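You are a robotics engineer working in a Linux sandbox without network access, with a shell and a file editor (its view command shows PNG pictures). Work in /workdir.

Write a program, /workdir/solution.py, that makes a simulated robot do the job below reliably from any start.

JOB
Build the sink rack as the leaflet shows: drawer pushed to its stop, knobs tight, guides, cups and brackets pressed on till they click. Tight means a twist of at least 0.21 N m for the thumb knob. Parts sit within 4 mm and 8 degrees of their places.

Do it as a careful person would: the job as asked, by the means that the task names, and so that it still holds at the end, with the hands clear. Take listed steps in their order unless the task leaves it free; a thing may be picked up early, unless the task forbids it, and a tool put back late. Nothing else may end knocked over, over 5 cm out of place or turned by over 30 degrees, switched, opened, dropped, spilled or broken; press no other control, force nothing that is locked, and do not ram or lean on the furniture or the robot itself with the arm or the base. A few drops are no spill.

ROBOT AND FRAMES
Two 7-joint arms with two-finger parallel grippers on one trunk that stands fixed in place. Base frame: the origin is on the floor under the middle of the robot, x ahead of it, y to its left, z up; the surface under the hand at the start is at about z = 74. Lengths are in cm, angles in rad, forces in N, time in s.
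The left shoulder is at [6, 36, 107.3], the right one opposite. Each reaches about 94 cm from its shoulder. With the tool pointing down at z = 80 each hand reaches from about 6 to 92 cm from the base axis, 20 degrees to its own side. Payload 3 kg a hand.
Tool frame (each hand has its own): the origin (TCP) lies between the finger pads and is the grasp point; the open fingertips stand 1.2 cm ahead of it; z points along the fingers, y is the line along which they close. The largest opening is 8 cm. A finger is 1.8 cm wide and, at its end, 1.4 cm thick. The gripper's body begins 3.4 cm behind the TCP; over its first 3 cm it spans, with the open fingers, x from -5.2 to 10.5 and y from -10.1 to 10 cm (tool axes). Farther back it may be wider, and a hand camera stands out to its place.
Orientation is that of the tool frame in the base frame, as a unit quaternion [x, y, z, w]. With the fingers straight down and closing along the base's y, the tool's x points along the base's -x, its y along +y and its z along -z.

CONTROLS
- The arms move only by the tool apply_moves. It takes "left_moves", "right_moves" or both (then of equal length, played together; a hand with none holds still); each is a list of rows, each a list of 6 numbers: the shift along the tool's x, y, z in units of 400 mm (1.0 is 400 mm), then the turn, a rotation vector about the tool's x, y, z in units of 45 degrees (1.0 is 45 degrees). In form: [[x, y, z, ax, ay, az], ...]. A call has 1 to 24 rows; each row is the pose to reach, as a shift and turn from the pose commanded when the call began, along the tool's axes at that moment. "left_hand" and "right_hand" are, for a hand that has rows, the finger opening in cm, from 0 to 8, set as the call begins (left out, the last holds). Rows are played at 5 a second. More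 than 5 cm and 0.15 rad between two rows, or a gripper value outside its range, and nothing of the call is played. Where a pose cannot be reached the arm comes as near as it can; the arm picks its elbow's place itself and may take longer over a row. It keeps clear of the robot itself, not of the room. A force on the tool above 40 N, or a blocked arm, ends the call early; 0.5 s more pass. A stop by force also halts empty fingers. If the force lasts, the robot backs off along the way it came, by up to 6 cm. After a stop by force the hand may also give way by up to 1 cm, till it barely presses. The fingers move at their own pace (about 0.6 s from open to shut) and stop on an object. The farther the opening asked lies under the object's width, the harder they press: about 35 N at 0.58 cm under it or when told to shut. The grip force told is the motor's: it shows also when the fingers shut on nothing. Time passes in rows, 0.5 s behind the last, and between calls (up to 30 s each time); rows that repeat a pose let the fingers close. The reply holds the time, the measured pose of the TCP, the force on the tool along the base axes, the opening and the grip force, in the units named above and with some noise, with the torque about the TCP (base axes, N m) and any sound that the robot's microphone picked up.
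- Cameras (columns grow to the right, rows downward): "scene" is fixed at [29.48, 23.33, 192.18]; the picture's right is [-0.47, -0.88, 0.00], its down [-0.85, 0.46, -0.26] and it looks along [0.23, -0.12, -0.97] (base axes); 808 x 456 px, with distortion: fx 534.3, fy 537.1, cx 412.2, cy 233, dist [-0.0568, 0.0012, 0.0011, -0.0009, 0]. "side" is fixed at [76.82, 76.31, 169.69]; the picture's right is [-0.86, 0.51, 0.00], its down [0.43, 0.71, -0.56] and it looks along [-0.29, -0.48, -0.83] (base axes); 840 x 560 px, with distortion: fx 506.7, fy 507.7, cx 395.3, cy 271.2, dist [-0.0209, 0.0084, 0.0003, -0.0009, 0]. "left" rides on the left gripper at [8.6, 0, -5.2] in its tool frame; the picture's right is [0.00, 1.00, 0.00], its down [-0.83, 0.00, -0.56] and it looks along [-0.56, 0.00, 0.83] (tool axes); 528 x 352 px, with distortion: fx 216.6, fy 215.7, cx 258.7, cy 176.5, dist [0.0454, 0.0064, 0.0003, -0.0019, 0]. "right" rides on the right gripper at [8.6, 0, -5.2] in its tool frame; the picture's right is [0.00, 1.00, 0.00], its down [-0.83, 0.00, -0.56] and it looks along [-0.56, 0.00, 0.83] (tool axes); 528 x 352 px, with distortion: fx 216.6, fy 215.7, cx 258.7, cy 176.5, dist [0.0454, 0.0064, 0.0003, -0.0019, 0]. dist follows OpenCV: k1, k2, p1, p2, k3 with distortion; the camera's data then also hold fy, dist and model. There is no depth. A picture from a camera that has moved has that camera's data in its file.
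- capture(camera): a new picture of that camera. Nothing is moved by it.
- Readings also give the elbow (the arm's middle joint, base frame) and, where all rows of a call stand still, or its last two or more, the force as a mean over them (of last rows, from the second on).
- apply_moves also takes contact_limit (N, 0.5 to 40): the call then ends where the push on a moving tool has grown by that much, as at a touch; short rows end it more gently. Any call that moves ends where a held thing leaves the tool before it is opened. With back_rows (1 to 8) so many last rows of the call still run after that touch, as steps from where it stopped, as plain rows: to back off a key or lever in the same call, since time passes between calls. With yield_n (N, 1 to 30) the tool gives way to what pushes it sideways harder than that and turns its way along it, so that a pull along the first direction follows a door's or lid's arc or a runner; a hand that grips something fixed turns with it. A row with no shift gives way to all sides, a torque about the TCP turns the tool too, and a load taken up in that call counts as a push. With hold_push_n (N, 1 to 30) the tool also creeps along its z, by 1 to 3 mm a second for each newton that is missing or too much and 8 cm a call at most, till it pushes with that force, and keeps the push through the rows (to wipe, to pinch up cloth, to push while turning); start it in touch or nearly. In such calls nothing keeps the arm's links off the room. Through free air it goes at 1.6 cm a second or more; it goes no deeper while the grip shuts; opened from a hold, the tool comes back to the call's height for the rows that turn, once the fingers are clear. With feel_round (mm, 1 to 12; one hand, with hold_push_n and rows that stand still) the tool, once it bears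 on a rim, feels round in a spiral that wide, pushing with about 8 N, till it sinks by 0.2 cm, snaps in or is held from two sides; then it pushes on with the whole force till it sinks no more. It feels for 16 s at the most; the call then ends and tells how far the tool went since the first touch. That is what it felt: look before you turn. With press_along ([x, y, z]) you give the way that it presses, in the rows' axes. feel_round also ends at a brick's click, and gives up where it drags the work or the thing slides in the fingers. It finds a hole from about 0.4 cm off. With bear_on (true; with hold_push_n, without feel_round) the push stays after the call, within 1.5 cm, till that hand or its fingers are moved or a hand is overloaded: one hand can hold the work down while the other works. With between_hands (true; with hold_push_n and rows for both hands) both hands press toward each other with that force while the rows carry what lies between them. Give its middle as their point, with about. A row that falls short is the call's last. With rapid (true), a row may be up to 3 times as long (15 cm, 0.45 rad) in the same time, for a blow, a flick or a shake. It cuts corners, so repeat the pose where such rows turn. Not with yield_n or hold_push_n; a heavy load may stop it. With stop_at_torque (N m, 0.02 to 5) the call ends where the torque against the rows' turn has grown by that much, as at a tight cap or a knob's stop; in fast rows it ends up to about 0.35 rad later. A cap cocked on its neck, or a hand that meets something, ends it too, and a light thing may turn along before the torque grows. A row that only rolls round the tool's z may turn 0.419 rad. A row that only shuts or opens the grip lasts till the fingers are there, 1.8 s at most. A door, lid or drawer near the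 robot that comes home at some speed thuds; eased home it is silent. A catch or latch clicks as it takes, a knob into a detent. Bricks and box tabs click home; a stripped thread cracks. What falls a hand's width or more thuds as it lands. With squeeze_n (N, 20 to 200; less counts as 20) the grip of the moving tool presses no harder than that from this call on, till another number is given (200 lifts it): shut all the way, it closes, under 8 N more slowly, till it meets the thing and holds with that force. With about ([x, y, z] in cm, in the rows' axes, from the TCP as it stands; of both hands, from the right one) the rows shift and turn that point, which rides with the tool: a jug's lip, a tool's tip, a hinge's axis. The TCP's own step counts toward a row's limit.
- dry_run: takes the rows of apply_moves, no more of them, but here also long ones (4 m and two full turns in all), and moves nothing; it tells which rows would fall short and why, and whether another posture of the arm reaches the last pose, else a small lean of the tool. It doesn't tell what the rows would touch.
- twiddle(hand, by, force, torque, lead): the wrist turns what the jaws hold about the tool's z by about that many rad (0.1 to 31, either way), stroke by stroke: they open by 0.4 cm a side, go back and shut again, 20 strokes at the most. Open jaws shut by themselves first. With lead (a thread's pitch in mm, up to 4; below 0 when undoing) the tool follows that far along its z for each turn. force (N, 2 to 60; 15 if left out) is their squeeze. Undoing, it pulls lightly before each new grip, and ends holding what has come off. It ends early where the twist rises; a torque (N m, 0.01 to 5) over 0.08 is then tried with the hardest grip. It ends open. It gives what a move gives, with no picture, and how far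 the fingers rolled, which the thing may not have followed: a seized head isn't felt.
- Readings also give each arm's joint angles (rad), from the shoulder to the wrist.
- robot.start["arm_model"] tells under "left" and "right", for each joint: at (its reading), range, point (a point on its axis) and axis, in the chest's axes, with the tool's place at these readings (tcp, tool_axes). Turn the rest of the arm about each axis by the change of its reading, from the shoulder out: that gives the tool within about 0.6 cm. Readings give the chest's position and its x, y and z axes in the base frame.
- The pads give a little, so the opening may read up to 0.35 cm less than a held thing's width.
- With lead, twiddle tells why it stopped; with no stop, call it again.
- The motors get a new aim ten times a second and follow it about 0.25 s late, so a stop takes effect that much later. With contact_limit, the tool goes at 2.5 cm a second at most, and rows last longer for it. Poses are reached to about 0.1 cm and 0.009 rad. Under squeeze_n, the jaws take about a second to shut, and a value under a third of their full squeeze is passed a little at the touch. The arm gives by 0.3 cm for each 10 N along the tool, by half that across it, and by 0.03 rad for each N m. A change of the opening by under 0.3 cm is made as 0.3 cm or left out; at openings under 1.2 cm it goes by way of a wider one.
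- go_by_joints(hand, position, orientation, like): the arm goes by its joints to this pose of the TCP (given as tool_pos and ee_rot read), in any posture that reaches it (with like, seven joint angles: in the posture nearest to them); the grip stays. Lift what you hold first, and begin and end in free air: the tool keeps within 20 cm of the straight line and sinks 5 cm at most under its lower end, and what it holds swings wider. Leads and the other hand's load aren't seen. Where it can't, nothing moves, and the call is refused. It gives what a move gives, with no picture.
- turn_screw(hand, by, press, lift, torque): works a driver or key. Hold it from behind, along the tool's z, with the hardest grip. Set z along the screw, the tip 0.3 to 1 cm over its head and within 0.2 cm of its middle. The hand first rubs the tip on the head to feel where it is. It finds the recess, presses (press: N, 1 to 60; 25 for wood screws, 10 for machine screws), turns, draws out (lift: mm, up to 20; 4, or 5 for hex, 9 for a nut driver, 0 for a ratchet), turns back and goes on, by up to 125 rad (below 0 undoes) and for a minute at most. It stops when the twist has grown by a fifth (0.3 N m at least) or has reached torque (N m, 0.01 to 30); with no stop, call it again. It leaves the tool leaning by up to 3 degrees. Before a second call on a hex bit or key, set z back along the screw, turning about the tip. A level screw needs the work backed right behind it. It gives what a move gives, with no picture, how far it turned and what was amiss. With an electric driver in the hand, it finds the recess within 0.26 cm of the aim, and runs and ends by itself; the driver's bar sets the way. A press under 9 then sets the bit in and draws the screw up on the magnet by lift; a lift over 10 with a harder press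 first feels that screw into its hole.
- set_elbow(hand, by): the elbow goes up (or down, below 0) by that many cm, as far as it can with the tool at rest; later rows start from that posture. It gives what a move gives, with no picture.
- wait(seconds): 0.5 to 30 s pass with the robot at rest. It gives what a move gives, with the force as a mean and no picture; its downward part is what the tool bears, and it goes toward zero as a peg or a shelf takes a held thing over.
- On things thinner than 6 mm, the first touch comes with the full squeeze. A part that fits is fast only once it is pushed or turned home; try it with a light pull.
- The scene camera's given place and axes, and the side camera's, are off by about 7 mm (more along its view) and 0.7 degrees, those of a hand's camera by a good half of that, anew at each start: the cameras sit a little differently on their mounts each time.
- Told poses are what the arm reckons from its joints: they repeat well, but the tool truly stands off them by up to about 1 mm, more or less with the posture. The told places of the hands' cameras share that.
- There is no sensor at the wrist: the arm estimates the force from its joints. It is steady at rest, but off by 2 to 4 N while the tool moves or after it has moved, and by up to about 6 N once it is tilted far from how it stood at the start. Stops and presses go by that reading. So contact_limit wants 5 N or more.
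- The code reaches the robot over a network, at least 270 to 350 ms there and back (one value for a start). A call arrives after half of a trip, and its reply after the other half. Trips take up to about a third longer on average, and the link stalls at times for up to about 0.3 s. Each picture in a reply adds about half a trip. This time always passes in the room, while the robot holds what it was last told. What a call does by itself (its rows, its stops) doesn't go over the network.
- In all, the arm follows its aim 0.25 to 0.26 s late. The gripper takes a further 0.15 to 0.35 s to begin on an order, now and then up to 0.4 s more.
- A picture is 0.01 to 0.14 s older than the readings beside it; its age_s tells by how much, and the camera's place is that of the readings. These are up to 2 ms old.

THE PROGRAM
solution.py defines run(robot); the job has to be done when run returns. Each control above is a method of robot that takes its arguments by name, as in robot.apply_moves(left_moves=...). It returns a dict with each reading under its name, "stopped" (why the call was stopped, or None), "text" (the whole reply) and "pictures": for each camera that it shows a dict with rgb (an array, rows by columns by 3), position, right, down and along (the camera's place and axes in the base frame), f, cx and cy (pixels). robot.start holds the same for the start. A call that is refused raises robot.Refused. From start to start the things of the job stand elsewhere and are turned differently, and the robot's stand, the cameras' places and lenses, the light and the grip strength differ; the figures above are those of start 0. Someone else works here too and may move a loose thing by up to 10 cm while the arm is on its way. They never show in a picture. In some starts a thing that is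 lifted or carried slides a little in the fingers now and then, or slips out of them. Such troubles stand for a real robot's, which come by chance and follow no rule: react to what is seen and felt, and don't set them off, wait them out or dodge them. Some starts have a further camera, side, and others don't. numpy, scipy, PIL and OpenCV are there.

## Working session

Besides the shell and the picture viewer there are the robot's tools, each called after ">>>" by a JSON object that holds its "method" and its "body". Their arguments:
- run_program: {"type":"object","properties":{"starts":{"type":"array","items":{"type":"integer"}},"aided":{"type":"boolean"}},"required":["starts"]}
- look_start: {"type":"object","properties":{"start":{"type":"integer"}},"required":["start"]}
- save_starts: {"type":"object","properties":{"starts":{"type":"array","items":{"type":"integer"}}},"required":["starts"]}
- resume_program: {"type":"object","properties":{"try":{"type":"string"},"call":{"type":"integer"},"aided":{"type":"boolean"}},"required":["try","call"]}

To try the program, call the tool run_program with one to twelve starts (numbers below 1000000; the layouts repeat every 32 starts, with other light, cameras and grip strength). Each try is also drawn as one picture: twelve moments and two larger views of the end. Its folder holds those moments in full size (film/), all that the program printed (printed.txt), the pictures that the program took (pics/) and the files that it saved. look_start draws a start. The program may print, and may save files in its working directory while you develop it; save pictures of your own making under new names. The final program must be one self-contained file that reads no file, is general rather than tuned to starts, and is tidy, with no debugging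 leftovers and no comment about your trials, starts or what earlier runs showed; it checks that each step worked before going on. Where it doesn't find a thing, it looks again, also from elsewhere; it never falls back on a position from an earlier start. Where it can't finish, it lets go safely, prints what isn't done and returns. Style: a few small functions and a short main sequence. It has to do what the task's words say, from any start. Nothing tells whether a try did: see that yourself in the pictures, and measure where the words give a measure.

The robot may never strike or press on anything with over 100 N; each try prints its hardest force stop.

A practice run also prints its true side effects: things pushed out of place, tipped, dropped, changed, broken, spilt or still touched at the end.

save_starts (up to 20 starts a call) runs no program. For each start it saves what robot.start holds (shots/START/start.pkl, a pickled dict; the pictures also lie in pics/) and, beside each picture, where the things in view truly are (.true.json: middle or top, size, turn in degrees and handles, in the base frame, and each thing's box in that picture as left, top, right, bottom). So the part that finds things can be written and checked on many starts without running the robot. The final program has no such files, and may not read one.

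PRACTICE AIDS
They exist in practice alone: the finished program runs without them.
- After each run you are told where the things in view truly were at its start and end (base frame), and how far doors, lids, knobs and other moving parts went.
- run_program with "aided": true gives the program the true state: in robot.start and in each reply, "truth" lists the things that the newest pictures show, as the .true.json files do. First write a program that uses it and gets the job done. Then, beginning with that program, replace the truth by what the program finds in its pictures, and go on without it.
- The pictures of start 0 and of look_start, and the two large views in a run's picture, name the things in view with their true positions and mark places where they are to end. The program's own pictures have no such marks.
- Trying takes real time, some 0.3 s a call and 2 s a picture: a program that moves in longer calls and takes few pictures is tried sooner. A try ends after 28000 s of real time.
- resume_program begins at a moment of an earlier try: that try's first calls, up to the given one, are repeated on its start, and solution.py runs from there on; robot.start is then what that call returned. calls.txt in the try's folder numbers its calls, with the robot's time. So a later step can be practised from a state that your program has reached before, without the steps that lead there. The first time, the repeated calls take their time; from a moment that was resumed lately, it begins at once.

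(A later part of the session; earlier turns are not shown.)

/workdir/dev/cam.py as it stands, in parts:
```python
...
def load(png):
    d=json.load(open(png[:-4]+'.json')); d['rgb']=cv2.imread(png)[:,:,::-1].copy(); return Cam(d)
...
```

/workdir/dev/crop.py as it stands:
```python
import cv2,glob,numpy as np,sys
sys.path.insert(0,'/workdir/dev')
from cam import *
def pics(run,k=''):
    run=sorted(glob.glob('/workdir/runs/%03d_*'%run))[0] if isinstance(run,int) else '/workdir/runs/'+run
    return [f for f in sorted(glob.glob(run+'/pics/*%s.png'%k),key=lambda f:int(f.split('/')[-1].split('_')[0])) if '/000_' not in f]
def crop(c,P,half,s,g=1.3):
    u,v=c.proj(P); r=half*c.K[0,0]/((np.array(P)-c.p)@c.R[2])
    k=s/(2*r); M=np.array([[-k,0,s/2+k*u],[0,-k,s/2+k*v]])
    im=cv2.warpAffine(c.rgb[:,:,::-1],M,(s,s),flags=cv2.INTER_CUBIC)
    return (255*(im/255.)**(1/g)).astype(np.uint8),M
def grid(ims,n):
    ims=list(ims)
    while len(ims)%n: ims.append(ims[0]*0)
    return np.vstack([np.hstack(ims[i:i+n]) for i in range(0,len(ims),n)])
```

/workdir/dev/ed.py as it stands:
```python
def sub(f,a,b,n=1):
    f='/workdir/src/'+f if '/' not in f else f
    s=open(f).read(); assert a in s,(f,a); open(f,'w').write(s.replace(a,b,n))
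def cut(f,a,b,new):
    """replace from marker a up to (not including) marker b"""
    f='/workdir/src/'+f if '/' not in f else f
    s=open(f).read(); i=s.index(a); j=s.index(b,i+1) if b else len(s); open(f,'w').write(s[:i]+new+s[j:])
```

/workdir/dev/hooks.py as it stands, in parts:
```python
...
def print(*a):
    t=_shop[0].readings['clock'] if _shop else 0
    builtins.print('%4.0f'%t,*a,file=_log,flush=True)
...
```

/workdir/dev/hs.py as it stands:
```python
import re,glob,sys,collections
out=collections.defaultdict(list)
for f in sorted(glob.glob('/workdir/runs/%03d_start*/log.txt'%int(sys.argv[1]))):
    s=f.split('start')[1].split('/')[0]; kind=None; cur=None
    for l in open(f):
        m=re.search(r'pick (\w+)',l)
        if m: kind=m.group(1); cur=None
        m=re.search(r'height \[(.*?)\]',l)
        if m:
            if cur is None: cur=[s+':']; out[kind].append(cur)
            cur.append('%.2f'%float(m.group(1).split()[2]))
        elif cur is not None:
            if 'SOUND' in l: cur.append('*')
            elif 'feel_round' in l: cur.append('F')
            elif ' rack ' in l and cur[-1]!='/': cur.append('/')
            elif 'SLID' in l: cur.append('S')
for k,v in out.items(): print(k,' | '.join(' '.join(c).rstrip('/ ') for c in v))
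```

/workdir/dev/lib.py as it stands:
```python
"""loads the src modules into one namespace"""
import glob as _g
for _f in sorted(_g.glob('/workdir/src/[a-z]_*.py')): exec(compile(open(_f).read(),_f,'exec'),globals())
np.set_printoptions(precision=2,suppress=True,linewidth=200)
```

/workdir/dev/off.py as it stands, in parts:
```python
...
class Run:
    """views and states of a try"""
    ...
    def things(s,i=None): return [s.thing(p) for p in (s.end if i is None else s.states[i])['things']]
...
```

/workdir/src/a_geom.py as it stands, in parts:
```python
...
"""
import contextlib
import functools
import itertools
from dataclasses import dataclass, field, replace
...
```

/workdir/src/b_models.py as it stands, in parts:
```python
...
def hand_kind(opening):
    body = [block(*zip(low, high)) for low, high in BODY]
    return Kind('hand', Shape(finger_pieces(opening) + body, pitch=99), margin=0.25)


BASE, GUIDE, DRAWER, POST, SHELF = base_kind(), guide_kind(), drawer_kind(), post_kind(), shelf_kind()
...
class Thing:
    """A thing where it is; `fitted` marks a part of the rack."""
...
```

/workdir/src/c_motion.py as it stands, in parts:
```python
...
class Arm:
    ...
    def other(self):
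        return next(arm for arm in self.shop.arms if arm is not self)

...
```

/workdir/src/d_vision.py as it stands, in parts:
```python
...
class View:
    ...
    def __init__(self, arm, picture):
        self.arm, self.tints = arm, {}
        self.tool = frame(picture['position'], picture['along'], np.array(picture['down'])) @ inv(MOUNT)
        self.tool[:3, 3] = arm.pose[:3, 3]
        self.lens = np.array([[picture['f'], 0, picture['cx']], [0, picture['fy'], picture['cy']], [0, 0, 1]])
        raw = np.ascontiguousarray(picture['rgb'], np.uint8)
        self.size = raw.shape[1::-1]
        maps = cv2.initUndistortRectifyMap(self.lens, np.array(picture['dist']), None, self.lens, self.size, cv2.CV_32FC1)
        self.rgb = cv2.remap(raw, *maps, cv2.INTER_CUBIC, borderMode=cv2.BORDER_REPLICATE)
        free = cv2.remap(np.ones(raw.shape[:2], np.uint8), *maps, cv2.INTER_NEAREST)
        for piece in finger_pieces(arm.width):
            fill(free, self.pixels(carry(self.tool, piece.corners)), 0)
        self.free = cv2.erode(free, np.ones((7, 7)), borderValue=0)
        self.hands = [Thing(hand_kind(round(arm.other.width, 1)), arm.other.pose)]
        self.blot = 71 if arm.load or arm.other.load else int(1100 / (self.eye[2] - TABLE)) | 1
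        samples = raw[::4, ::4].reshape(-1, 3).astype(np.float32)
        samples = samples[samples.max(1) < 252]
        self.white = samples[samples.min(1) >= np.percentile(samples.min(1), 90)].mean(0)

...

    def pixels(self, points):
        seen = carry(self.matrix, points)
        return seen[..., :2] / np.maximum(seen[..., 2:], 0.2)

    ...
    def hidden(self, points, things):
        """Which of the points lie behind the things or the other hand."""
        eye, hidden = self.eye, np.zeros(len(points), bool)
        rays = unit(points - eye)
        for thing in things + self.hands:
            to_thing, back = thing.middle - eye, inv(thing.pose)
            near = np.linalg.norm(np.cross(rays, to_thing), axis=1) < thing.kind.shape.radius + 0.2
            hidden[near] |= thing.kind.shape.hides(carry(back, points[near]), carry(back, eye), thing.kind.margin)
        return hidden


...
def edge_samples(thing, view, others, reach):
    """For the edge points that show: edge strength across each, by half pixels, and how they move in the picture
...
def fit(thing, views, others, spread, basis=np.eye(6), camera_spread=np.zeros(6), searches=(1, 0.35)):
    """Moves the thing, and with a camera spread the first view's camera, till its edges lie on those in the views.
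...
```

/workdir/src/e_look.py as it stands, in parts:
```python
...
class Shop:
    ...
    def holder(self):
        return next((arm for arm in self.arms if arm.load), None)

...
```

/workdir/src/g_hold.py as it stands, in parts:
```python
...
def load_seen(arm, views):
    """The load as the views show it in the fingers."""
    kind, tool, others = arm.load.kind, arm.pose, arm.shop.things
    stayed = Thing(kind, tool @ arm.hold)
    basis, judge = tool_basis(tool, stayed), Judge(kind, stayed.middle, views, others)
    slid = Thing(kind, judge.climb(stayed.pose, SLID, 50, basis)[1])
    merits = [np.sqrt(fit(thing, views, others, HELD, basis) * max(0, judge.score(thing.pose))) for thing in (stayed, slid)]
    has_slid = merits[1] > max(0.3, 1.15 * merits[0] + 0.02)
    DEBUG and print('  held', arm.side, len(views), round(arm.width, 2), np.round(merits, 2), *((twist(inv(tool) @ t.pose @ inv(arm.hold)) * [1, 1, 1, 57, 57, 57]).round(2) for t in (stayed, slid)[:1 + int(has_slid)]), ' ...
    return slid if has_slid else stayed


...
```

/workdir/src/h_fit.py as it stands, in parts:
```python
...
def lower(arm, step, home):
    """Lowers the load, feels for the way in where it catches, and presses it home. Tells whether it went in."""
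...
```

View /workdir/start0/pics/000_side.png

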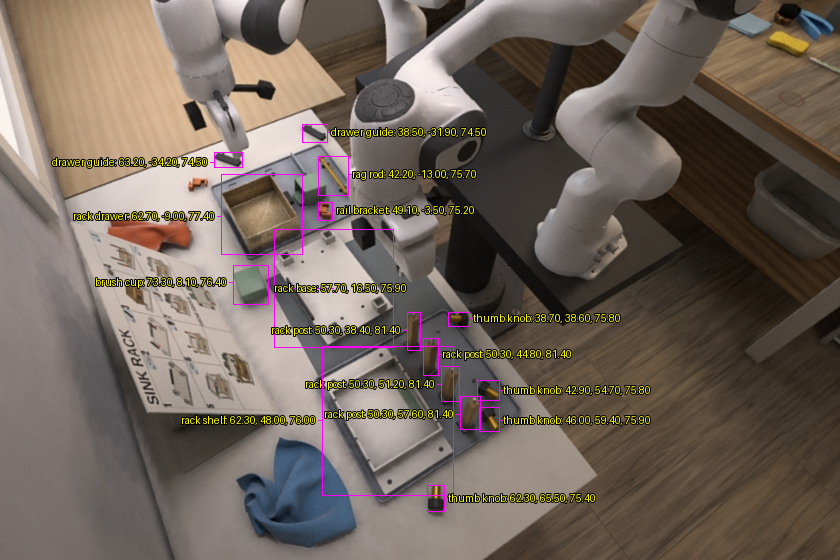

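```bash
cd /workdir; nproc; grep -h SOUND runs/02[01]_*/log.txt | sed 's/^ *[0-9]* //' | sort | uniq -c; python dev/hs.py 21; for s in 2 21 25; do echo == $s; grep -n -A16 "pick drawer" runs/021_start$s/log.txt | cut -c1-150 | grep -v "front\|shift\|clasp\|options" | sed 's/  */ /g'; done
```

```text
2
      4 SOUND heard: pop
     29 SOUND heard: snap
      1 SOUND heard: thud
      1 SOUND heard: thud, thud, thud
guide 0: 0.07 * -0.03 | 0: 0.91 * F 0.07 | 2: 0.10 * -0.03 | 2: 0.66 * F -0.09 | 21: 0.02 * -0.07 | 21: 0.83 * F 0.04 | 24: 0.08 * -0.04 | 24: 0.10 * -0.04 | 25: 0.15 * 0.03 | 25: 0.03 * -0.09 | 26: -0.14 -0.23 * * / -0.17 -0.28 * * / 0.43 * -0.33 | 26: 0.43 0.38 / 0.37 0.35 / S / 0.45 * -0.46 | 28: 0.19 * 0.07 | 28: 0.12 * -0.00 | 30: -0.02 * -0.13 | 30: -0.01 * -0.12 | 31: -0.07 * -0.18 | 31: 0.15 -0.02 / S / 0.43 0.18 / S / -0.11 -0.33 | 31: 0.93 F / 0.91 * F -0.03
drawer 0: -0.05 -0.10 | 2: -0.04 -0.02 | 21: -0.02 -0.02 | 24: 1.51 * 0.56 / * -0.12 -0.19 | 25: 0.22 0.22 | 26: 1.46 0.75
post 0: 0.09 0.08 | 0: 0.07 0.07 | 0: 0.13 0.12 | 0: -0.07 -0.09 | 2: -0.08 -0.10 | 2: -0.00 -0.01 | 2: 0.02 0.01 | 2: 0.08 0.07 | 21: -0.08 -0.09 | 21: 0.03 0.02 | 21: -0.07 -0.10 | 21: 0.12 0.09 | 24: 0.02 0.03 | 24: 0.02 0.01 | 24: 0.18 0.17 | 24: 0.12 0.10 | 25: -0.00 -0.00 | 25: -0.05 -0.06 | 25: 0.08 0.08 | 25: 0.01 -0.00
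shelf 2: 0.05 0.04 | 24: 0.16 0.14
knob 2: 0.55 | 2: 1.18 F | 2: 0.66 | 24: 0.55 | 24: 0.64 | 24: 0.71 | 24: 1.03 F
bracket 2: 0.07 0.27 0.10 0.24 0.09 * -0.04 | 2: 0.07 0.08 0.09 0.28 0.23 0.10 * -0.05 | 24: 0.11 0.28 0.10 0.21 0.09 * -0.04 | 24: 0.14 0.14 0.33 0.34 0.15 * 0.02
cup 2: 0.11 0.13 0.21 0.27 0.10 * -0.07 | 2: 0.17 0.18 0.18 0.19 0.35 0.20 * 0.00 | 24: 0.17 0.19 0.17 0.36 0.27 0.16 * -0.02 | 24: 0.29 0.21 0.21 0.26 0.45 0.24 * 0.05
rod 2: -0.12 -0.20 | 24: 0.04 -0.02
== 2
102: 537 pick drawer [ 72.7 -19.1 77.4] right [8.1 0. 5.1] 0.25 1.0 0.6 0.3 0.45 [-0. 0. -1.]
106- 550 held right 1 0.29 [0.36 0.3 ] [-0.11 0.01 -0.09 -0.56 0.25 -0.34] 
108- 553 rack 0.39 0.07 [ 0.02 -0.01 -0.03 0.02 0.04 0.1 ]
109- 553 held right 1 0.29 [0.32 0.24] [-0.12 0.01 -0.1 -0.63 0.31 -0.28] 
110- 558 held right 2 0.29 [0.3 0.28] [-0.12 0.01 0.11 -0.2 0.02 -0.02] 
111- 565 rack 0.4 0.1 [-0.02 0.02 -0.02 0.03 0.01 -0.04]
112- 571 height [ 0.04 0.04 -0.04]
113- 574 press 4 {} 
114- 574 height [-0.03 0.04 -0.02]
115- 576 touch [0.16 0.32] [-0.2 0.2 0.8] ose now lies on the row's line, as far along as the tool got
116- 584 rack 0.47 0.06 [-0.01 -0.03 0.09 0.01 0.04 0.05]
117- 584 check drawer 1.05 2 [ 0.01 0.03 -0.09 0. -0.02 0.01] 0.09 0.0
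118- 586 CHECKPOINT 3 277
== 21
150: 763 pick drawer [ 77.7 -14.1 77.4] right [8.1 0. 5.1] 0.25 1.0 0.6 0.3 0.45 [-0. 0. -1.]
154- 776 held right 1 0.27 [0.38 0.28] [ 0.01 0. -0.05 0.01 -0.49 -0.04] 
156- 784 rack 0.41 0.03 [-0.06 -0.03 -0.03 0.01 0.04 0.03]
157- 784 held right 1 0.27 [0.34 0.31] [ 0.02 0.02 -0.07 -0.01 -0.38 0.15] 
158- 787 rack 0.45 0.04 [ 0.02 0.01 -0.03 -0.01 0.04 0.06]
159- 793 height [-0.02 0. -0.02]
160- 796 press 4 {} 
161- 796 height [-0.02 -0.01 -0.02]
162- 799 touch [0.2 0. ] [-1.1 -0.7 0.5] ose now lies on the row's line, as far along as the tool got
163- 806 rack 0.52 0.05 [ 0.02 0. 0.06 -0.05 -0.02 0.03]
164- 806 check drawer 1.0 2 [-0.04 -0.05 -0.07 -0.05 -0.08 0.08] 0.1 0.1
165- 808 CHECKPOINT 3 389
166- 825 inspect post [65.2 33.5 81.5] 2 0.96 [ 0.1 91.8]
== 25
129: 822 pick drawer [67.6 -9. 77.4] left [-8.1 0. 5.1] 0.25 1.0 0.6 0.3 0.45 [-0. 0. -1.]
133- 852 held left 1 0.28 [0.3 0.2] [-0.15 -0.01 -0.03 0.39 -0.35 -0.01] 
135- 856 rack 0.37 0.09 [-0.11 0.13 -0.02 0.01 -0.02 0.35]
136- 856 held left 1 0.28 [0.34 0.27] [-0.14 -0.01 -0.11 -0.37 -0.21 -0.17] 
137- 861 held left 2 0.28 [0.35 0.35] [-0.13 0.02 -0.19 -0.63 -0.28 0.02] 
138- 870 rack 0.37 0.07 [ 0.01 -0. -0.02 -0.03 0.06 -0.05]
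139- 876 touch [0.43 0.73] [-0.8 1.1 0. ] ose now lies on the row's line, as far along as the tool got
140- 876 height [ 0.08 -0.06 0.22]
141- 880 press 4 {} 
142- 880 height [ 0.11 -0.06 0.22]
143- 882 touch [0.33 0.62] [-0.7 0.9 0.3] ose now lies on the row's line, as far along as the tool got
144- 890 rack 0.39 0.05 [ 0.05 -0.03 0.02 0.05 0.02 -0.02]
145- 890 check drawer 0.95 2 [ 0.08 0.02 -0.09 0.06 0.01 -0.19] 0.12 0.2
```

```bash
cd /workdir; cat dev/off.py dev/plan.py dev/sim.py dev/why.py
```

```text
"""offline views from saved pictures"""
from lib import *
import json,glob,time,pickle
from crop import pics,grid
class FakeArm:
    def __init__(s,side): s.side=side; s.camera_fix=SAME; s.width=8.0; s.other=s; s.pose=SAME; s.load=None
class Far: load=None; width=8.0; pose=shift(0,0,300)
def load_views(files,width=8.0):
    arms={k:FakeArm(k) for k in('left','right')}; out=[]
    for f in files:
        d=json.load(open(f[:-4]+'.json')); d['rgb']=cv2.imread(f)[:,:,::-1]; a=arms['left' if 'left' in f.split('/')[-1] else 'right']; a.width=width
        a.pose=frame(d['position'],d['along'],np.array(d['down']))@inv(MOUNT); a.other=Far; v=View(a,d); v.name=f; out.append(v)
    return out
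def truth(s): 
    T={}
    for f in glob.glob(f'/workdir/shots/{s%32}/pics/*.true.json'):
        for t in json.load(open(f))['things']: T[(t['name'],tuple(t['centre']))]=t
    return list(T.values())
def draw(view,things,s=1.0,g=1.2,mask=False):
    im=cv2.resize(view.rgb[:,:,::-1],None,fx=s,fy=s,interpolation=cv2.INTER_CUBIC); im=(255*(im/255.)**(1/g)).astype(np.uint8)
    if mask: im[cv2.resize(view.free,im.shape[1::-1])==0,2]=160
    for t in things:
        sh=t.kind.shape; i=sh.seen_from(carry(inv(t.pose),view.pose[:3,3])); P=carry(t.pose,sh.points[i]); P=P[view.shows(P)]
        P=P[~view.hidden(P,[o for o in things if o is not t])]
        for u in (view.pixels(P)+0.5)*s-0.5: cv2.circle(im,(int(u[0]*16),int(u[1]*16)),10,(255,255,0),-1,cv2.LINE_AA,4)
    return im
def zoom(view,things,centre,half,size=400,g=1.3):
    u=view.pixels(np.array(centre,float)); r=half*216/max(3,carry(inv(view.pose),centre)[2]); s=size/2/r
    M=np.array([[s,0,size/2-s*u[0]],[0,s,size/2-s*u[1]]]); im=cv2.warpAffine(view.rgb[:,:,::-1],M,(size,size),flags=cv2.INTER_CUBIC); im=(255*(im/255.)**(1/g)).astype(np.uint8)
    for t in things:
        sh=t.kind.shape; i=sh.seen_from(carry(inv(t.pose),view.pose[:3,3])); P=carry(t.pose,sh.points[i]); P=P[view.shows(P)]
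        P=P[~view.hidden(P,[o for o in things if o is not t])]
        for u in view.pixels(P)@M[:,:2].T+M[:,2]: cv2.circle(im,(int(u[0]*16),int(u[1]*16)),14,(255,255,0),-1,cv2.LINE_AA,4)
    return im
class Run:
    """views and states of a try"""
    def __init__(s,run,start=None):
        s.dir=glob.glob('/workdir/runs/%03d_start%s*'%(run,'' if start is None else start))[0] if start is None else '/workdir/runs/%03d_start%d'%(run,start)
        s.states=[]; f=open(s.dir+'/states.pkl','rb')
        try:
            while 1: s.states.append(pickle.load(f))
        except EOFError: pass
        s.files=[p for p in sorted(glob.glob(s.dir+'/pics/*.png'),key=lambda f:int(f.split('/')[-1].split('_')[0])) if '/000_' not in p][-len(s.states):]
        s.arms={k:FakeArm(k) for k in('left','right')}; s.arms['left'].other=s.arms['right']; s.arms['right'].other=s.arms['left']
        s.calls=[t['calls'] for t in s.states]; s.clocks=[t['clock'] for t in s.states]
        try: s.end=pickle.load(open(s.dir+'/end.pkl','rb'))
        except Exception: s.end=s.states[-1]
    def view(s,i,fix=None):
        st=s.states[i]
        for k,a in s.arms.items():
            d=st['arms'][k]; a.pose,a.width,a.hold=d['pose'],d['width'],d['hold']; a.load=d['load'] and s.thing(d['load']); a.camera_fix=s.end['arms'][k]['fix']
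        d=json.load(open(s.files[i][:-4]+'.json')); d['rgb']=cv2.imread(s.files[i])[:,:,::-1]; v=View(s.arms[st['side']],d); v.i=i; v.clock=st['clock']; return v
    def at(s,t0,t1=None): return [s.view(i) for i,c in enumerate(s.clocks) if t0<=c<=(t1 or t0+1)]
    def before(s,t,n): return [s.view(i) for i in [i for i,c in enumerate(s.clocks) if c<=t+0.6][-n:]]
    def thing(s,p): return Thing(globals()[p[0]],p[1].copy(),p[2])
    def things(s,i=None): return [s.thing(p) for p in (s.end if i is None else s.states[i])['things']]
def label(im,text): cv2.putText(im,text,(4,14),0,0.5,(0,0,255),1); return im
def save(ims,n,name='a'): cv2.imwrite('/workdir/v/%s.png'%name,grid(ims,n))

def held(r,i):
    """the loads as known just after picture i"""
    st=r.states[i]; nx=r.states[min(i+1,len(r.states)-1)]; out=[]
    for k,d in st['arms'].items():
        if d['load']: out.append(Thing(globals()[d['load'][0]],d['pose']@(nx['arms'][k]['hold'] if nx['arms'][k]['load'] else d['hold'])))
    return out
def show(run,start,t0,t1,n=3,s=1.0,name='a',model=True,step=1):
    r=Run(run,start); ims=[]
    for v in r.at(t0,t1)[::step]:
        ims.append(label(draw(v,(r.things(min(v.i+1,len(r.states)-1))+held(r,v.i)) if model else [],s),'%d %s'%(v.clock,v.arm.side)))
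    save(ims,n,name); return r
"""offline planner statistics from cp_0 maps"""
from off import *
import sys,lib
def shop_of(f):
    d=pickle.load(open(f,'rb'))
    class R: start=d['start']
    shop=Shop(R); shop.things=[Thing(globals()[p[0]],p[1].copy(),p[2]) for p in d['things']]; shop.known=True
    shop.table=d['table'] if d['table'].dtype!=np.uint8 else d['table']*20.-10; shop.ground=d['ground'].astype(np.float32)
    return shop
def maps():
    m={}
    for f in sorted(glob.glob('/workdir/runs/*/cp_0.pkl')): m[int(f.split('start')[1].split('/')[0])%32]=f
    return dict(sorted(m.items()))
def play(s,f):
    shop=shop_of(f); out=[]; first=shop_of(f)
    for k,step in enumerate(STEPS):
        place=place_of(shop,step); tg=costs_to_go(shop,step.kind,place)
        if not shop.loose(step.kind): out.append('%d %s MISSING'%(k,step.kind.name)); shop.things.append(Thing(step.kind,place,True)); continue
        c,thing,arm,grip=best_pick(shop,shop.loose(step.kind),tg)
        if not np.isfinite(tg).any(): out.append('%d %s NOPLACE'%(k,step.kind.name))
        elif c>14:
            t0=min(first.all(step.kind),key=lambda t:np.linalg.norm(t.middle-thing.middle)); c0=best_pick(first,[t0],tg)[0]
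            out.append('%d %s %s %.0f (at start %.0f)'%(k,step.kind.name,thing.middle.round(1),c,c0))
        thing.pose=place; thing.fitted=True
    print(s,shop.all(BASE)[0].middle[:2].round(),'; '.join(out),flush=True)
if __name__=='__main__':
    M=maps()
    for s in ([int(a) for a in sys.argv[1:]] or M): play(s,M[s])
"""plays the planner on saved maps, with the motions faked"""
from plan import *
import lib; g=vars(lib); LOG=[]
def f_scrut(shop,thing): return []
def f_pick(shop,thing,views,to_go=0):
    cost,arm,grip=best_pick(shop.arms,thing,shop.things,to_go)
    if np.isinf(cost): raise Trouble('NO WAY %s %s'%(thing.kind.name,thing.middle.round(1)))
    if grip.cost>4.5 or cost>14: LOG.append('%s%s w%.1f c%.0f/%.0f'%(thing.kind.name,thing.middle[:2].round(),grip.width,grip.cost,cost))
    shop.things.remove(thing); arm.load,arm.grip,arm.hold=thing,grip,inv(grip.pose); return arm
def f_draw(thing,views,arm,pin,way):
    LOG.append('DRAG %s%s by %s'%(thing.kind.name,thing.middle[:2].round(),way[:2].round())); arm.shop.move(thing,laid_flat(Thing(thing.kind,shift(way)@thing.pose),arm.shop.without(thing))[0].pose)
_goal=[None]
def f_travel(self,goal,*a): _goal[0]=goal
def f_creep(arm,goal,*a): return False
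def f_let(arm):
    t,arm.load=arm.load,None; m=t.middle; t.pose=raised(_goal[0],-2.5)@arm.hold; arm.shop.things.append(t); LOG.append('aside %s%s>%s'%(t.kind.name,m[:2].round(),t.middle[:2].round()))
def f_mount(shop,step):
    place=place_of(shop,step)
    if not shop.loose(step.kind): LOG.append('-'+step.kind.name); shop.things.append(Thing(step.kind,place,True)); return
    tg=costs_to_go(shop,step.kind,place,shop.things)
    if np.isinf(tg).all(): raise Trouble('NOPLACE')
    arm=take(shop,shop.loose(step.kind),tg); t,arm.load=arm.load,None; t.pose,t.fitted=place,True; shop.things.append(t)
Arm.travel=f_travel; Arm.withdraw=lambda *a:None
g.update(scrutinise=f_scrut,pick_up=f_pick,drag=f_draw,creep=f_creep,let_go=f_let,mount=f_mount,find_rack=lambda *a:None,print=lambda *a:LOG.append('!'+str(a[0])) if '!'+str(a[0]) not in LOG else None)
def go(s,f):
    shop=shop_of(f); LOG.clear(); t=time.process_time()
    for x in list(shop.things):
        if x.middle[0]>105: shop.things.remove(x)
        elif x.kind in COUNTS and not x.fitted:
            fl,a=laid_flat(x,shop.without(x))
            if a<6 and abs(fl.middle[2]-x.middle[2])<.3: x.pose=fl.pose
    for k,step in enumerate(STEPS):
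        if not persist(shop,step):
            LOG.append('FAILED %d'%k); [shop.things.remove(x) for x in shop.loose(step.kind)[:1]]; shop.things.append(Thing(step.kind,place_of(shop,step),True))
    print(s,'(%.0fs)'%(time.process_time()-t),'; '.join(LOG).replace('.]',']').replace('. ',' ').replace('[ ','['),flush=True)
if __name__=='__main__':
    M=maps()
    for s in ([int(a) for a in sys.argv[1:]] or M): go(s,M[s])
from plan import *
import sys
s,name,x,y=int(sys.argv[1]),sys.argv[2].upper(),float(sys.argv[3]),float(sys.argv[4])
shop=shop_of(maps()[s]); kind=globals()[name]
for t in list(shop.things):
    if t.kind in COUNTS and not t.fitted:
        fl,a=laid_flat(t,shop.without(t))
        if a<6 and abs(fl.middle[2]-t.middle[2])<.3 and t.kind is not ROD: t.pose=fl.pose
thing=min(shop.all(kind),key=lambda t:np.linalg.norm(t.middle[:2]-(x,y))); print(thing.pose.round(2))
c,arm,g=best_pick(shop.arms,thing,shop.things); print('pick',c,arm.side,g.width,g.play,g.cost)
others=shop.without(thing); grips,costs=weigh_grips(shop.arms,thing,pins(thing),shop.things); print('pins',np.isfinite(costs).sum(1),costs.min())
for way in free_ways(shop,thing,others):
    moved=[Thing(kind,shift(way*p)@thing.pose) for p in (.35,.7,1)]; goal=laid_flat(moved[-1],others)[0]
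    e=best_pick(shop.arms,goal,others); tot=costs+sum(weigh_grips(shop.arms,st,grips,others)[1] for st in moved)
    print(way[:2].round(1),'ease %.1f w%.1f'%(e[0],e[2].width),'pin',tot.min().round(1),end=' | ')
```

```bash
cd /workdir; for s in 0 21 25; do echo == $s; awk '/CHECKPOINT 7/{f=1} f' runs/021_start$s/log.txt | cut -c1-130 | grep -v "front\|shift\|clasp\|options" | sed 's/  */ /g' | head -24; done
```

```text
== 0
 945 CHECKPOINT 7 434
 954 inspect shelf [62.3 47.9 75.9] 2 1.32 [0.1 0.1]
 954 pick shelf [62.3 48. 76. ] left [ 0. -7.1 2. ] 0.39 0.9 0.1 0.0 0.45 [-0. 0. -1.]
 968 held left 1 0.38 [0. 0.] [-0.07 0. -0.08 -0.09 0.01 0.07] 
 972 rack 0 0.0 [ 0. 0. 0. -0. -0. -0.]
 986 the robot refused: it found no way there; nothing moved
 994 find rack 0.19 0.31 [14.59 20.83]
 994 the rack is not to be seen where it stood
 998 rack 0 0.0 [ 0. 0. 0. -0. -0. -0.]
1012 the robot refused: it found no way there; nothing moved
1019 find rack 0.18 0.31 [17.32 3.11]
1019 the rack is not to be seen where it stood
1023 rack 0 0.0 [ 0. 0. 0. -0. -0. -0.]
1037 the robot refused: it found no way there; nothing moved
1045 find rack 0.18 0.3 [14.64 30.8 ]
1045 the rack is not to be seen where it stood
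1049 rack 0 0.0 [ 0. 0. 0. -0. -0. -0.]
1063 the robot refused: it found no way there; nothing moved
1071 find rack 0.19 0.31 [20.96 18.74]
1071 the rack is not to be seen where it stood
1074 rack 0 0.0 [ 0. 0. 0. -0. -0. -0.]
1089 the robot refused: it found no way there; nothing moved
1094 the robot refused: row 1 steps farther than a row can; nothing moved
1098 find rack 0.17 0.26 [14.77 40.72]
== 21
1051 CHECKPOINT 7 511
1059 inspect shelf [77.3 43. 76. ] 2 1.2 [0. 0.]
1059 pick shelf [77.2 43. 76. ] left [ 0. -7.1 2. ] 0.39 0.9 0.0 0.0 0.45 [-0. 0. -1.]
1074 held left 1 0.39 [0.52 0.52] [ 0.03 0.01 0. 0.02 0.02 -0.22] 
1078 rack 0 0.0 [ 0. 0. 0. 0. -0. -0.]
1090 find rack 0.22 0.28 [13.38 23.75]
1090 the rack is not to be seen where it stood
1095 rack 0 0.0 [ 0. 0. 0. 0. -0. -0.]
1107 find rack 0.21 0.3 [14.32 15.61]
1107 the rack is not to be seen where it stood
1113 rack 0 0.0 [ 0. 0. 0. 0. -0. -0.]
1125 find rack 0.23 0.28 [13.04 23.61]
1125 the rack is not to be seen where it stood
1130 rack 0 0.0 [ 0. 0. 0. 0. -0. -0.]
1143 find rack 0.22 0.28 [13.11 23.5 ]
1143 the rack is not to be seen where it stood
1148 rack 0 0.0 [ 0. 0. 0. 0. -0. -0.]
1160 find rack 0.22 0.28 [13.82 22.48]
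1160 the rack is not to be seen where it stood
1166 rack 0 0.0 [ 0. 0. 0. 0. -0. -0.]
1178 find rack 0.22 0.28 [14.36 9.39]
1178 the rack is not to be seen where it stood
1181 CHECKPOINT 8 572
1181 put down shelf [70.9 42. 74.4]
== 25
1113 CHECKPOINT 7 485
1134 inspect shelf [67.3 48.1 76. ] 2 1.14 [0.1 0.1]
1134 pick shelf [67.3 48.1 76. ] left [ 0. -7.1 2. ] 0.39 0.9 0.0 0.0 0.45 [-0. 0. -1.]
1149 held left 1 0.4 [0.49 0.49] [-0. -0. 0.03 -0.24 0.26 -0.35] 
1153 rack 0 0.0 [ 0. 0. 0. -0. 0. -0.]
1169 find rack 0.17 0.22 [18.09 26.69]
1169 the rack is not to be seen where it stood
1173 rack 0 0.0 [ 0. 0. 0. -0. 0. -0.]
1189 find rack 0.17 0.22 [16.7 29.94]
1189 the rack is not to be seen where it stood
1193 rack 0 0.0 [ 0. 0. 0. -0. 0. -0.]
1209 find rack 0.17 0.22 [ 8.42 24.46]
1209 the rack is not to be seen where it stood
1213 rack 0 0.0 [ 0. 0. 0. -0. 0. -0.]
1223 the robot refused: row 1 steps farther than a row can; nothing moved
1232 find rack 0.17 0.24 [14.54 27.93]
1232 the rack is not to be seen where it stood
1239 rack 0 0.0 [ 0. 0. 0. -0. 0. -0.]
1254 find rack 0.18 0.22 [1.94 9.97]
1254 the rack is not to be seen where it stood
1258 rack 0 0.0 [ 0. 0. 0. -0. 0. -0.]
1274 find rack 0.16 0.25 [16.52 55.88]
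1274 the rack is not to be seen where it stood
1277 CHECKPOINT 8 556
```

```bash
cd /workdir; cat > dev/e1.py <<'EOF'
from ed import *
sub('d_vision.py',"""        self.hands = [Thing(hand_kind(round(arm.other.width, 1)), arm.other.pose)]
""","""        self.hands = [Thing(hand_kind(round(arm.other.width, 1)), arm.other.pose)]
        self.hands += [Thing(holder.load.kind, holder.pose @ holder.hold) for holder in (arm, arm.other) if holder.load]
""")
sub('d_vision.py',"""    def pixels(self, points):""","""    def of_load(self):
        \"\"\"The same view, for finding the load itself.\"\"\"
        view = copy.copy(self)
        view.hands = self.hands[:1]
        return view

    def pixels(self, points):""")
sub('d_vision.py','''"""Which of the points lie behind the things or the other hand."""''','''"""Which of the points lie behind the things, the other hand or a load."""''')
sub('a_geom.py',"import contextlib\n","import contextlib\nimport copy\n")
sub('g_hold.py',"""    kind, tool, others = arm.load.kind, arm.pose, arm.shop.things
""","""    kind, tool, others, views = arm.load.kind, arm.pose, arm.shop.things, [view.of_load() for view in views]
""")
EOF
cd dev; python e1.py; cat > t_rk.py <<'EOF'
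from off import *
import re
for s in (0,2,21,24,25,26,28,30,31):
    r=Run(21,s); out=[]
    L=[l for l in open(r.dir+'/log.txt') if '  rack' in l]
    for l in L:
        t=int(l.split()[0]); idx=[k for k,c in enumerate(r.clocks) if abs(c-t)<0.8]
        if not idx: continue
        i=idx[0]; st=r.states[i]; ld=st['arms'][st['side']]['load']
        if not ld: continue
        v=r.view(i); T=r.things(i); car=SHELF if any(t.kind is SHELF and t.fitted for t in T) else BASE
        p=[x for x in T if x.kind is car][0]; o=[x for x in T if x is not p]
        n=len(edge_samples(p,v,o,1)[0]); q=Thing(car,p.pose); a=fit(q,[v],o,np.array([0.3, 0.3, 0.08, 0.003, 0.003, 0.015]))
        out.append('%s %d/%.2f/%.2f'%(ld[0][:3].lower(),n,a,np.linalg.norm(q.middle-p.middle)))
    print(s,' '.join(out[:46]),flush=True)
EOF
timeout 550 python t_rk.py
```

```text
0 gui 397/0.51/0.10 gui 315/0.44/0.04 gui 376/0.50/0.05 gui 298/0.43/0.02 dra 111/0.32/0.10 dra 151/0.21/0.08 pos 189/0.49/0.12 pos 130/0.61/0.04 pos 189/0.43/0.10 pos 130/0.53/0.04 pos 410/0.48/0.09 pos 289/0.53/0.02 pos 380/0.44/0.04 pos 309/0.46/0.02 she 1/0.00/0.00 she 1/0.00/0.00 she 1/0.00/0.00 she 1/0.00/0.00 she 1/0.00/0.00 she 0/0.00/0.00
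2 gui 388/0.54/0.20 gui 312/0.46/0.10 gui 433/0.33/0.15 gui 362/0.40/0.05 dra 403/0.40/0.04 dra 340/0.46/0.04 pos 210/0.52/0.10 pos 146/0.32/0.04 pos 190/0.39/0.13 pos 122/0.25/0.06 pos 414/0.45/0.05 pos 320/0.42/0.06 pos 389/0.33/0.07 pos 343/0.40/0.05 she 76/0.90/0.02 she 78/0.79/0.04 kno 635/0.37/0.19 kno 560/0.51/0.07 kno 632/0.46/0.17 kno 543/0.62/0.04 kno 372/0.37/0.12 kno 315/0.28/0.07 bra 769/0.52/0.16 bra 656/0.46/0.05 bra 525/0.62/0.04 bra 381/0.15/0.36 cup 623/0.42/0.12 cup 548/0.44/0.04 cup 414/0.46/0.07 cup 271/0.39/0.07 rod 432/0.59/0.09 rod 535/0.53/0.02
21 gui 423/0.43/0.04 gui 367/0.45/0.02 gui 432/0.40/0.11 gui 308/0.21/0.03 dra 400/0.41/0.07 dra 340/0.43/0.05 pos 215/0.53/0.04 pos 149/0.47/0.04 pos 205/0.51/0.03 pos 157/0.42/0.01 pos 405/0.50/0.13 pos 319/0.54/0.04 pos 386/0.50/0.08 pos 340/0.41/0.01 she 9/0.00/0.00 she 9/0.00/0.00 she 0/0.00/0.00 she 9/0.00/0.00 she 0/0.00/0.00 she 9/0.00/0.00
24 gui 436/0.53/0.13 gui 341/0.55/0.03 gui 442/0.34/0.15 gui 382/0.43/0.08 dra 123/0.56/0.09 dra 56/0.60/0.00 dra 86/0.30/0.18 dra 56/0.46/0.23 pos 215/0.51/0.21 pos 150/0.45/0.03 pos 202/0.47/0.05 pos 151/0.47/0.00 pos 412/0.47/0.11 pos 318/0.50/0.03 pos 390/0.41/0.03 pos 346/0.52/0.03 she 78/0.68/0.03 she 77/0.72/0.02 kno 644/0.55/0.17 kno 574/0.58/0.05 kno 396/0.45/0.05 kno 319/0.41/0.03 kno 374/0.45/0.20 kno 313/0.37/0.07 kno 404/0.50/0.26 kno 336/0.38/0.03 bra 778/0.50/0.04 bra 663/0.46/0.01 bra 743/0.48/0.11 bra 579/0.48/0.04 cup 619/0.46/0.15 cup 551/0.42/0.04 cup 667/0.45/0.10 cup 542/0.51/0.02 rod 575/0.65/0.12 rod 459/0.56/0.04
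25 gui 439/0.46/0.14 gui 308/0.25/0.04 gui 474/0.38/0.06 gui 379/0.13/0.04 dra 323/0.37/0.17 dra 323/0.35/0.03 pos 170/0.31/0.08 pos 109/0.36/0.03 pos 182/0.38/0.11 pos 115/0.48/0.04 pos 409/0.37/0.23 pos 307/0.39/0.03 pos 365/0.31/0.10 pos 325/0.34/0.01 she 0/0.00/0.00 she 0/0.00/0.00 she 0/0.00/0.00 she 0/0.00/0.00 she 0/0.00/0.00 she 0/0.00/0.00
26 gui 359/0.37/0.07 gui 254/0.51/0.02 gui 361/0.37/0.07 gui 257/0.49/0.05 gui 358/0.38/0.10 gui 259/0.47/0.03 gui 435/0.37/0.17 gui 424/0.28/0.01 gui 339/0.35/0.03 gui 411/0.35/0.02 gui 317/0.38/0.05 gui 367/0.35/0.01 gui 259/0.32/0.02 dra 70/0.68/0.40 dra 53/0.30/0.49 dra 20/0.00/0.37 dra 41/0.00/0.41 dra 27/0.00/0.29 dra 55/0.00/0.50
28 gui 353/0.27/0.12 gui 719/0.52/0.10 gui 264/0.28/0.17 gui 356/0.48/0.11 gui 302/0.51/0.05 dra 325/0.03/0.72 dra 322/0.04/0.72 dra 321/0.03/0.73 dra 322/0.04/0.73
30 gui 394/0.41/0.18 gui 341/0.45/0.02 gui 436/0.41/0.14 gui 361/0.35/0.02 dra 64/0.00/0.36 dra 55/0.00/0.36 dra 56/0.00/0.37 dra 55/0.00/0.39 dra 72/0.00/0.39 dra 42/0.00/0.26
31 gui 427/0.25/0.06 gui 360/0.43/0.05 gui 405/0.51/0.13 gui 337/0.51/0.06 gui 473/0.59/0.01 gui 331/0.44/0.02 gui 459/0.55/0.04 gui 331/0.40/0.03 gui 387/0.53/0.20 gui 330/0.51/0.04 gui 387/0.48/0.16 gui 327/0.50/0.04
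```

```bash
cd /workdir; awk '/CHECKPOINT 2/{f=1} f' runs/021_start28/log.txt | cut -c1-150 | sed 's/  */ /g' | head -50
```

```text
 584 CHECKPOINT 2 253
 605 inspect drawer [ 77.8 -24. 77.4] 2 0.75 [0.2 0.4]
 605 pick drawer [ 77.7 -23.9 77.4] right [8.1 0. 5.1] 0.25 1.0 0.6 0.3 0.45 [ 0. -0. -1.]
 611 front 0.78
 611 shift [0.04 0.03]
 617 clasp right 0.25 0.28 29.1 [-0.7 -0.4 1.4] -0.03
 620 held right 1 0.28 [0.27 0.22] [-0.13 0.02 -0.11 -0.04 0.78 0.51] 
 620 options right 0.0 inf 0
 623 STOP 271 stopped in row 7 (right hand): the force on the tool passed its limit at 40 N (the readings are from after the stop); the commanded pose
 623 the right arm was stopped: stopped in row 7 (right hand): the force on the tool passed its limit at 40 N (the readings are from after the stop); 
 623 options right 0.0 inf 0
 625 SOUND heard: thud, thud, thud
 625 rack 0.04 0.0 [-0.71 -0.1 -0. 0. -0.01 0.79]
 636 find rack 0.26 0.5 [7.64 9.08]
 636 the rack is not to be seen where it stood
 636 options right 0.0 inf 0
 644 rack 0.04 0.0 [-0.71 -0.08 0. 0. -0.01 0.71]
 655 find rack 0.25 0.54 [7.65 9.05]
 655 the rack is not to be seen where it stood
 655 options right 0.0 inf 0
 664 rack 0.03 0.0 [-0.73 0.01 -0. 0. -0.01 0.62]
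 674 find rack 0.24 0.51 [7.65 8.91]
 674 the rack is not to be seen where it stood
 674 options right 0.0 inf 0
 683 rack 0.04 0.0 [-0.73 -0. 0. 0. -0.01 0.63]
 693 find rack 0.25 0.57 [7.63 9.23]
 693 the rack is not to be seen where it stood
 693 options right 0.0 inf 0
 701 the robot refused: row 1 steps farther than a row can; nothing moved
 702 CHECKPOINT 3 309
 702 put down drawer [ 79.4 -25.4 74.4]
 708 touch [1.07 0.47] [ 1.3 -0.1 1. ] ose now lies on the row's line, as far along as the tool got
 718 failed [2] cpu 132 MB 211
```

```bash
cd /workdir; for f in runs/0{13,14,15,16,17,18,19,20,21,22}_*/log.txt; do grep -H -B3 "has left\|left the tool" $f 2>/dev/null | cut -c1-170 | sed 's/  */ /g; s/runs.//; s/.log.txt//'; done | head -70; grep -c SLID runs/021_*/log.txt
```

```text
013_start2- 333 held left 0.94 [0.68 0.68] [-0.02 -0.01 0.03 0.18 -0.39 -0.06]
013_start2- 338 options left inf 3.8 2
013_start2- 338 meeting 54 2.5 [ 64. -13. 93.] [[0.21, -0.28, -0.94], [-0.43, 0.9, -0.09]]
013_start2: 338 STOP 144 stopped in row 1 (left hand): the held thing left the tool; the commanded pose is now the measured one
013_start2: 338 0 the left arm was stopped: stopped in row 1 (left hand): the held thing left the tool; the commanded pose is now the measured one
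021_start2- 763 front 0.97
021_start2- 763 shift [0.01 0.95]
021_start2- 769 clasp left 1.6 1.55 32.4 [-0.6 -0.2 1.1] -0.0
021_start2: 771 the post has left the left hand
--
021_start2-1583 held right 1 2.65 [0.5 0.47] [-0.1 -0. 0. 0. 0.82 0.02] 
021_start2-1583 options right inf 7.2 247
021_start2-1583 meeting 50 3.1 [ 59. 28. 101.] [[0.24, 0.61, -0.75], [-0.29, -0.7, -0.66]]
021_start2:1590 the knob has left the right hand
021_start26- 558 clasp right 1 0.89 28.9 [ 0.4 -1.1 2.8] 0.04
021_start26- 563 held right 2 0.89 [0.49 0.44] [ 0.04 0. 0.02 0.16 -2.44 -0.24] 
021_start26- 567 options right 0.3 8.1 91
021_start26: 576 the guide has left the right hand
021_start31- 647 press 28 {} 
021_start31- 647 height [-0.05 -0.12 -0.33]
021_start31- 649 put down guide [75.6 -1.4 74.8]
021_start31: 653 the guide has left the left hand
runs/021_start0/log.txt:0
runs/021_start10/log.txt:0
runs/021_start13/log.txt:0
runs/021_start16/log.txt:0
runs/021_start2/log.txt:2
runs/021_start21/log.txt:0
runs/021_start24/log.txt:1
runs/021_start25/log.txt:0
runs/021_start26/log.txt:3
runs/021_start28/log.txt:0
runs/021_start30/log.txt:0
runs/021_start31/log.txt:4
```

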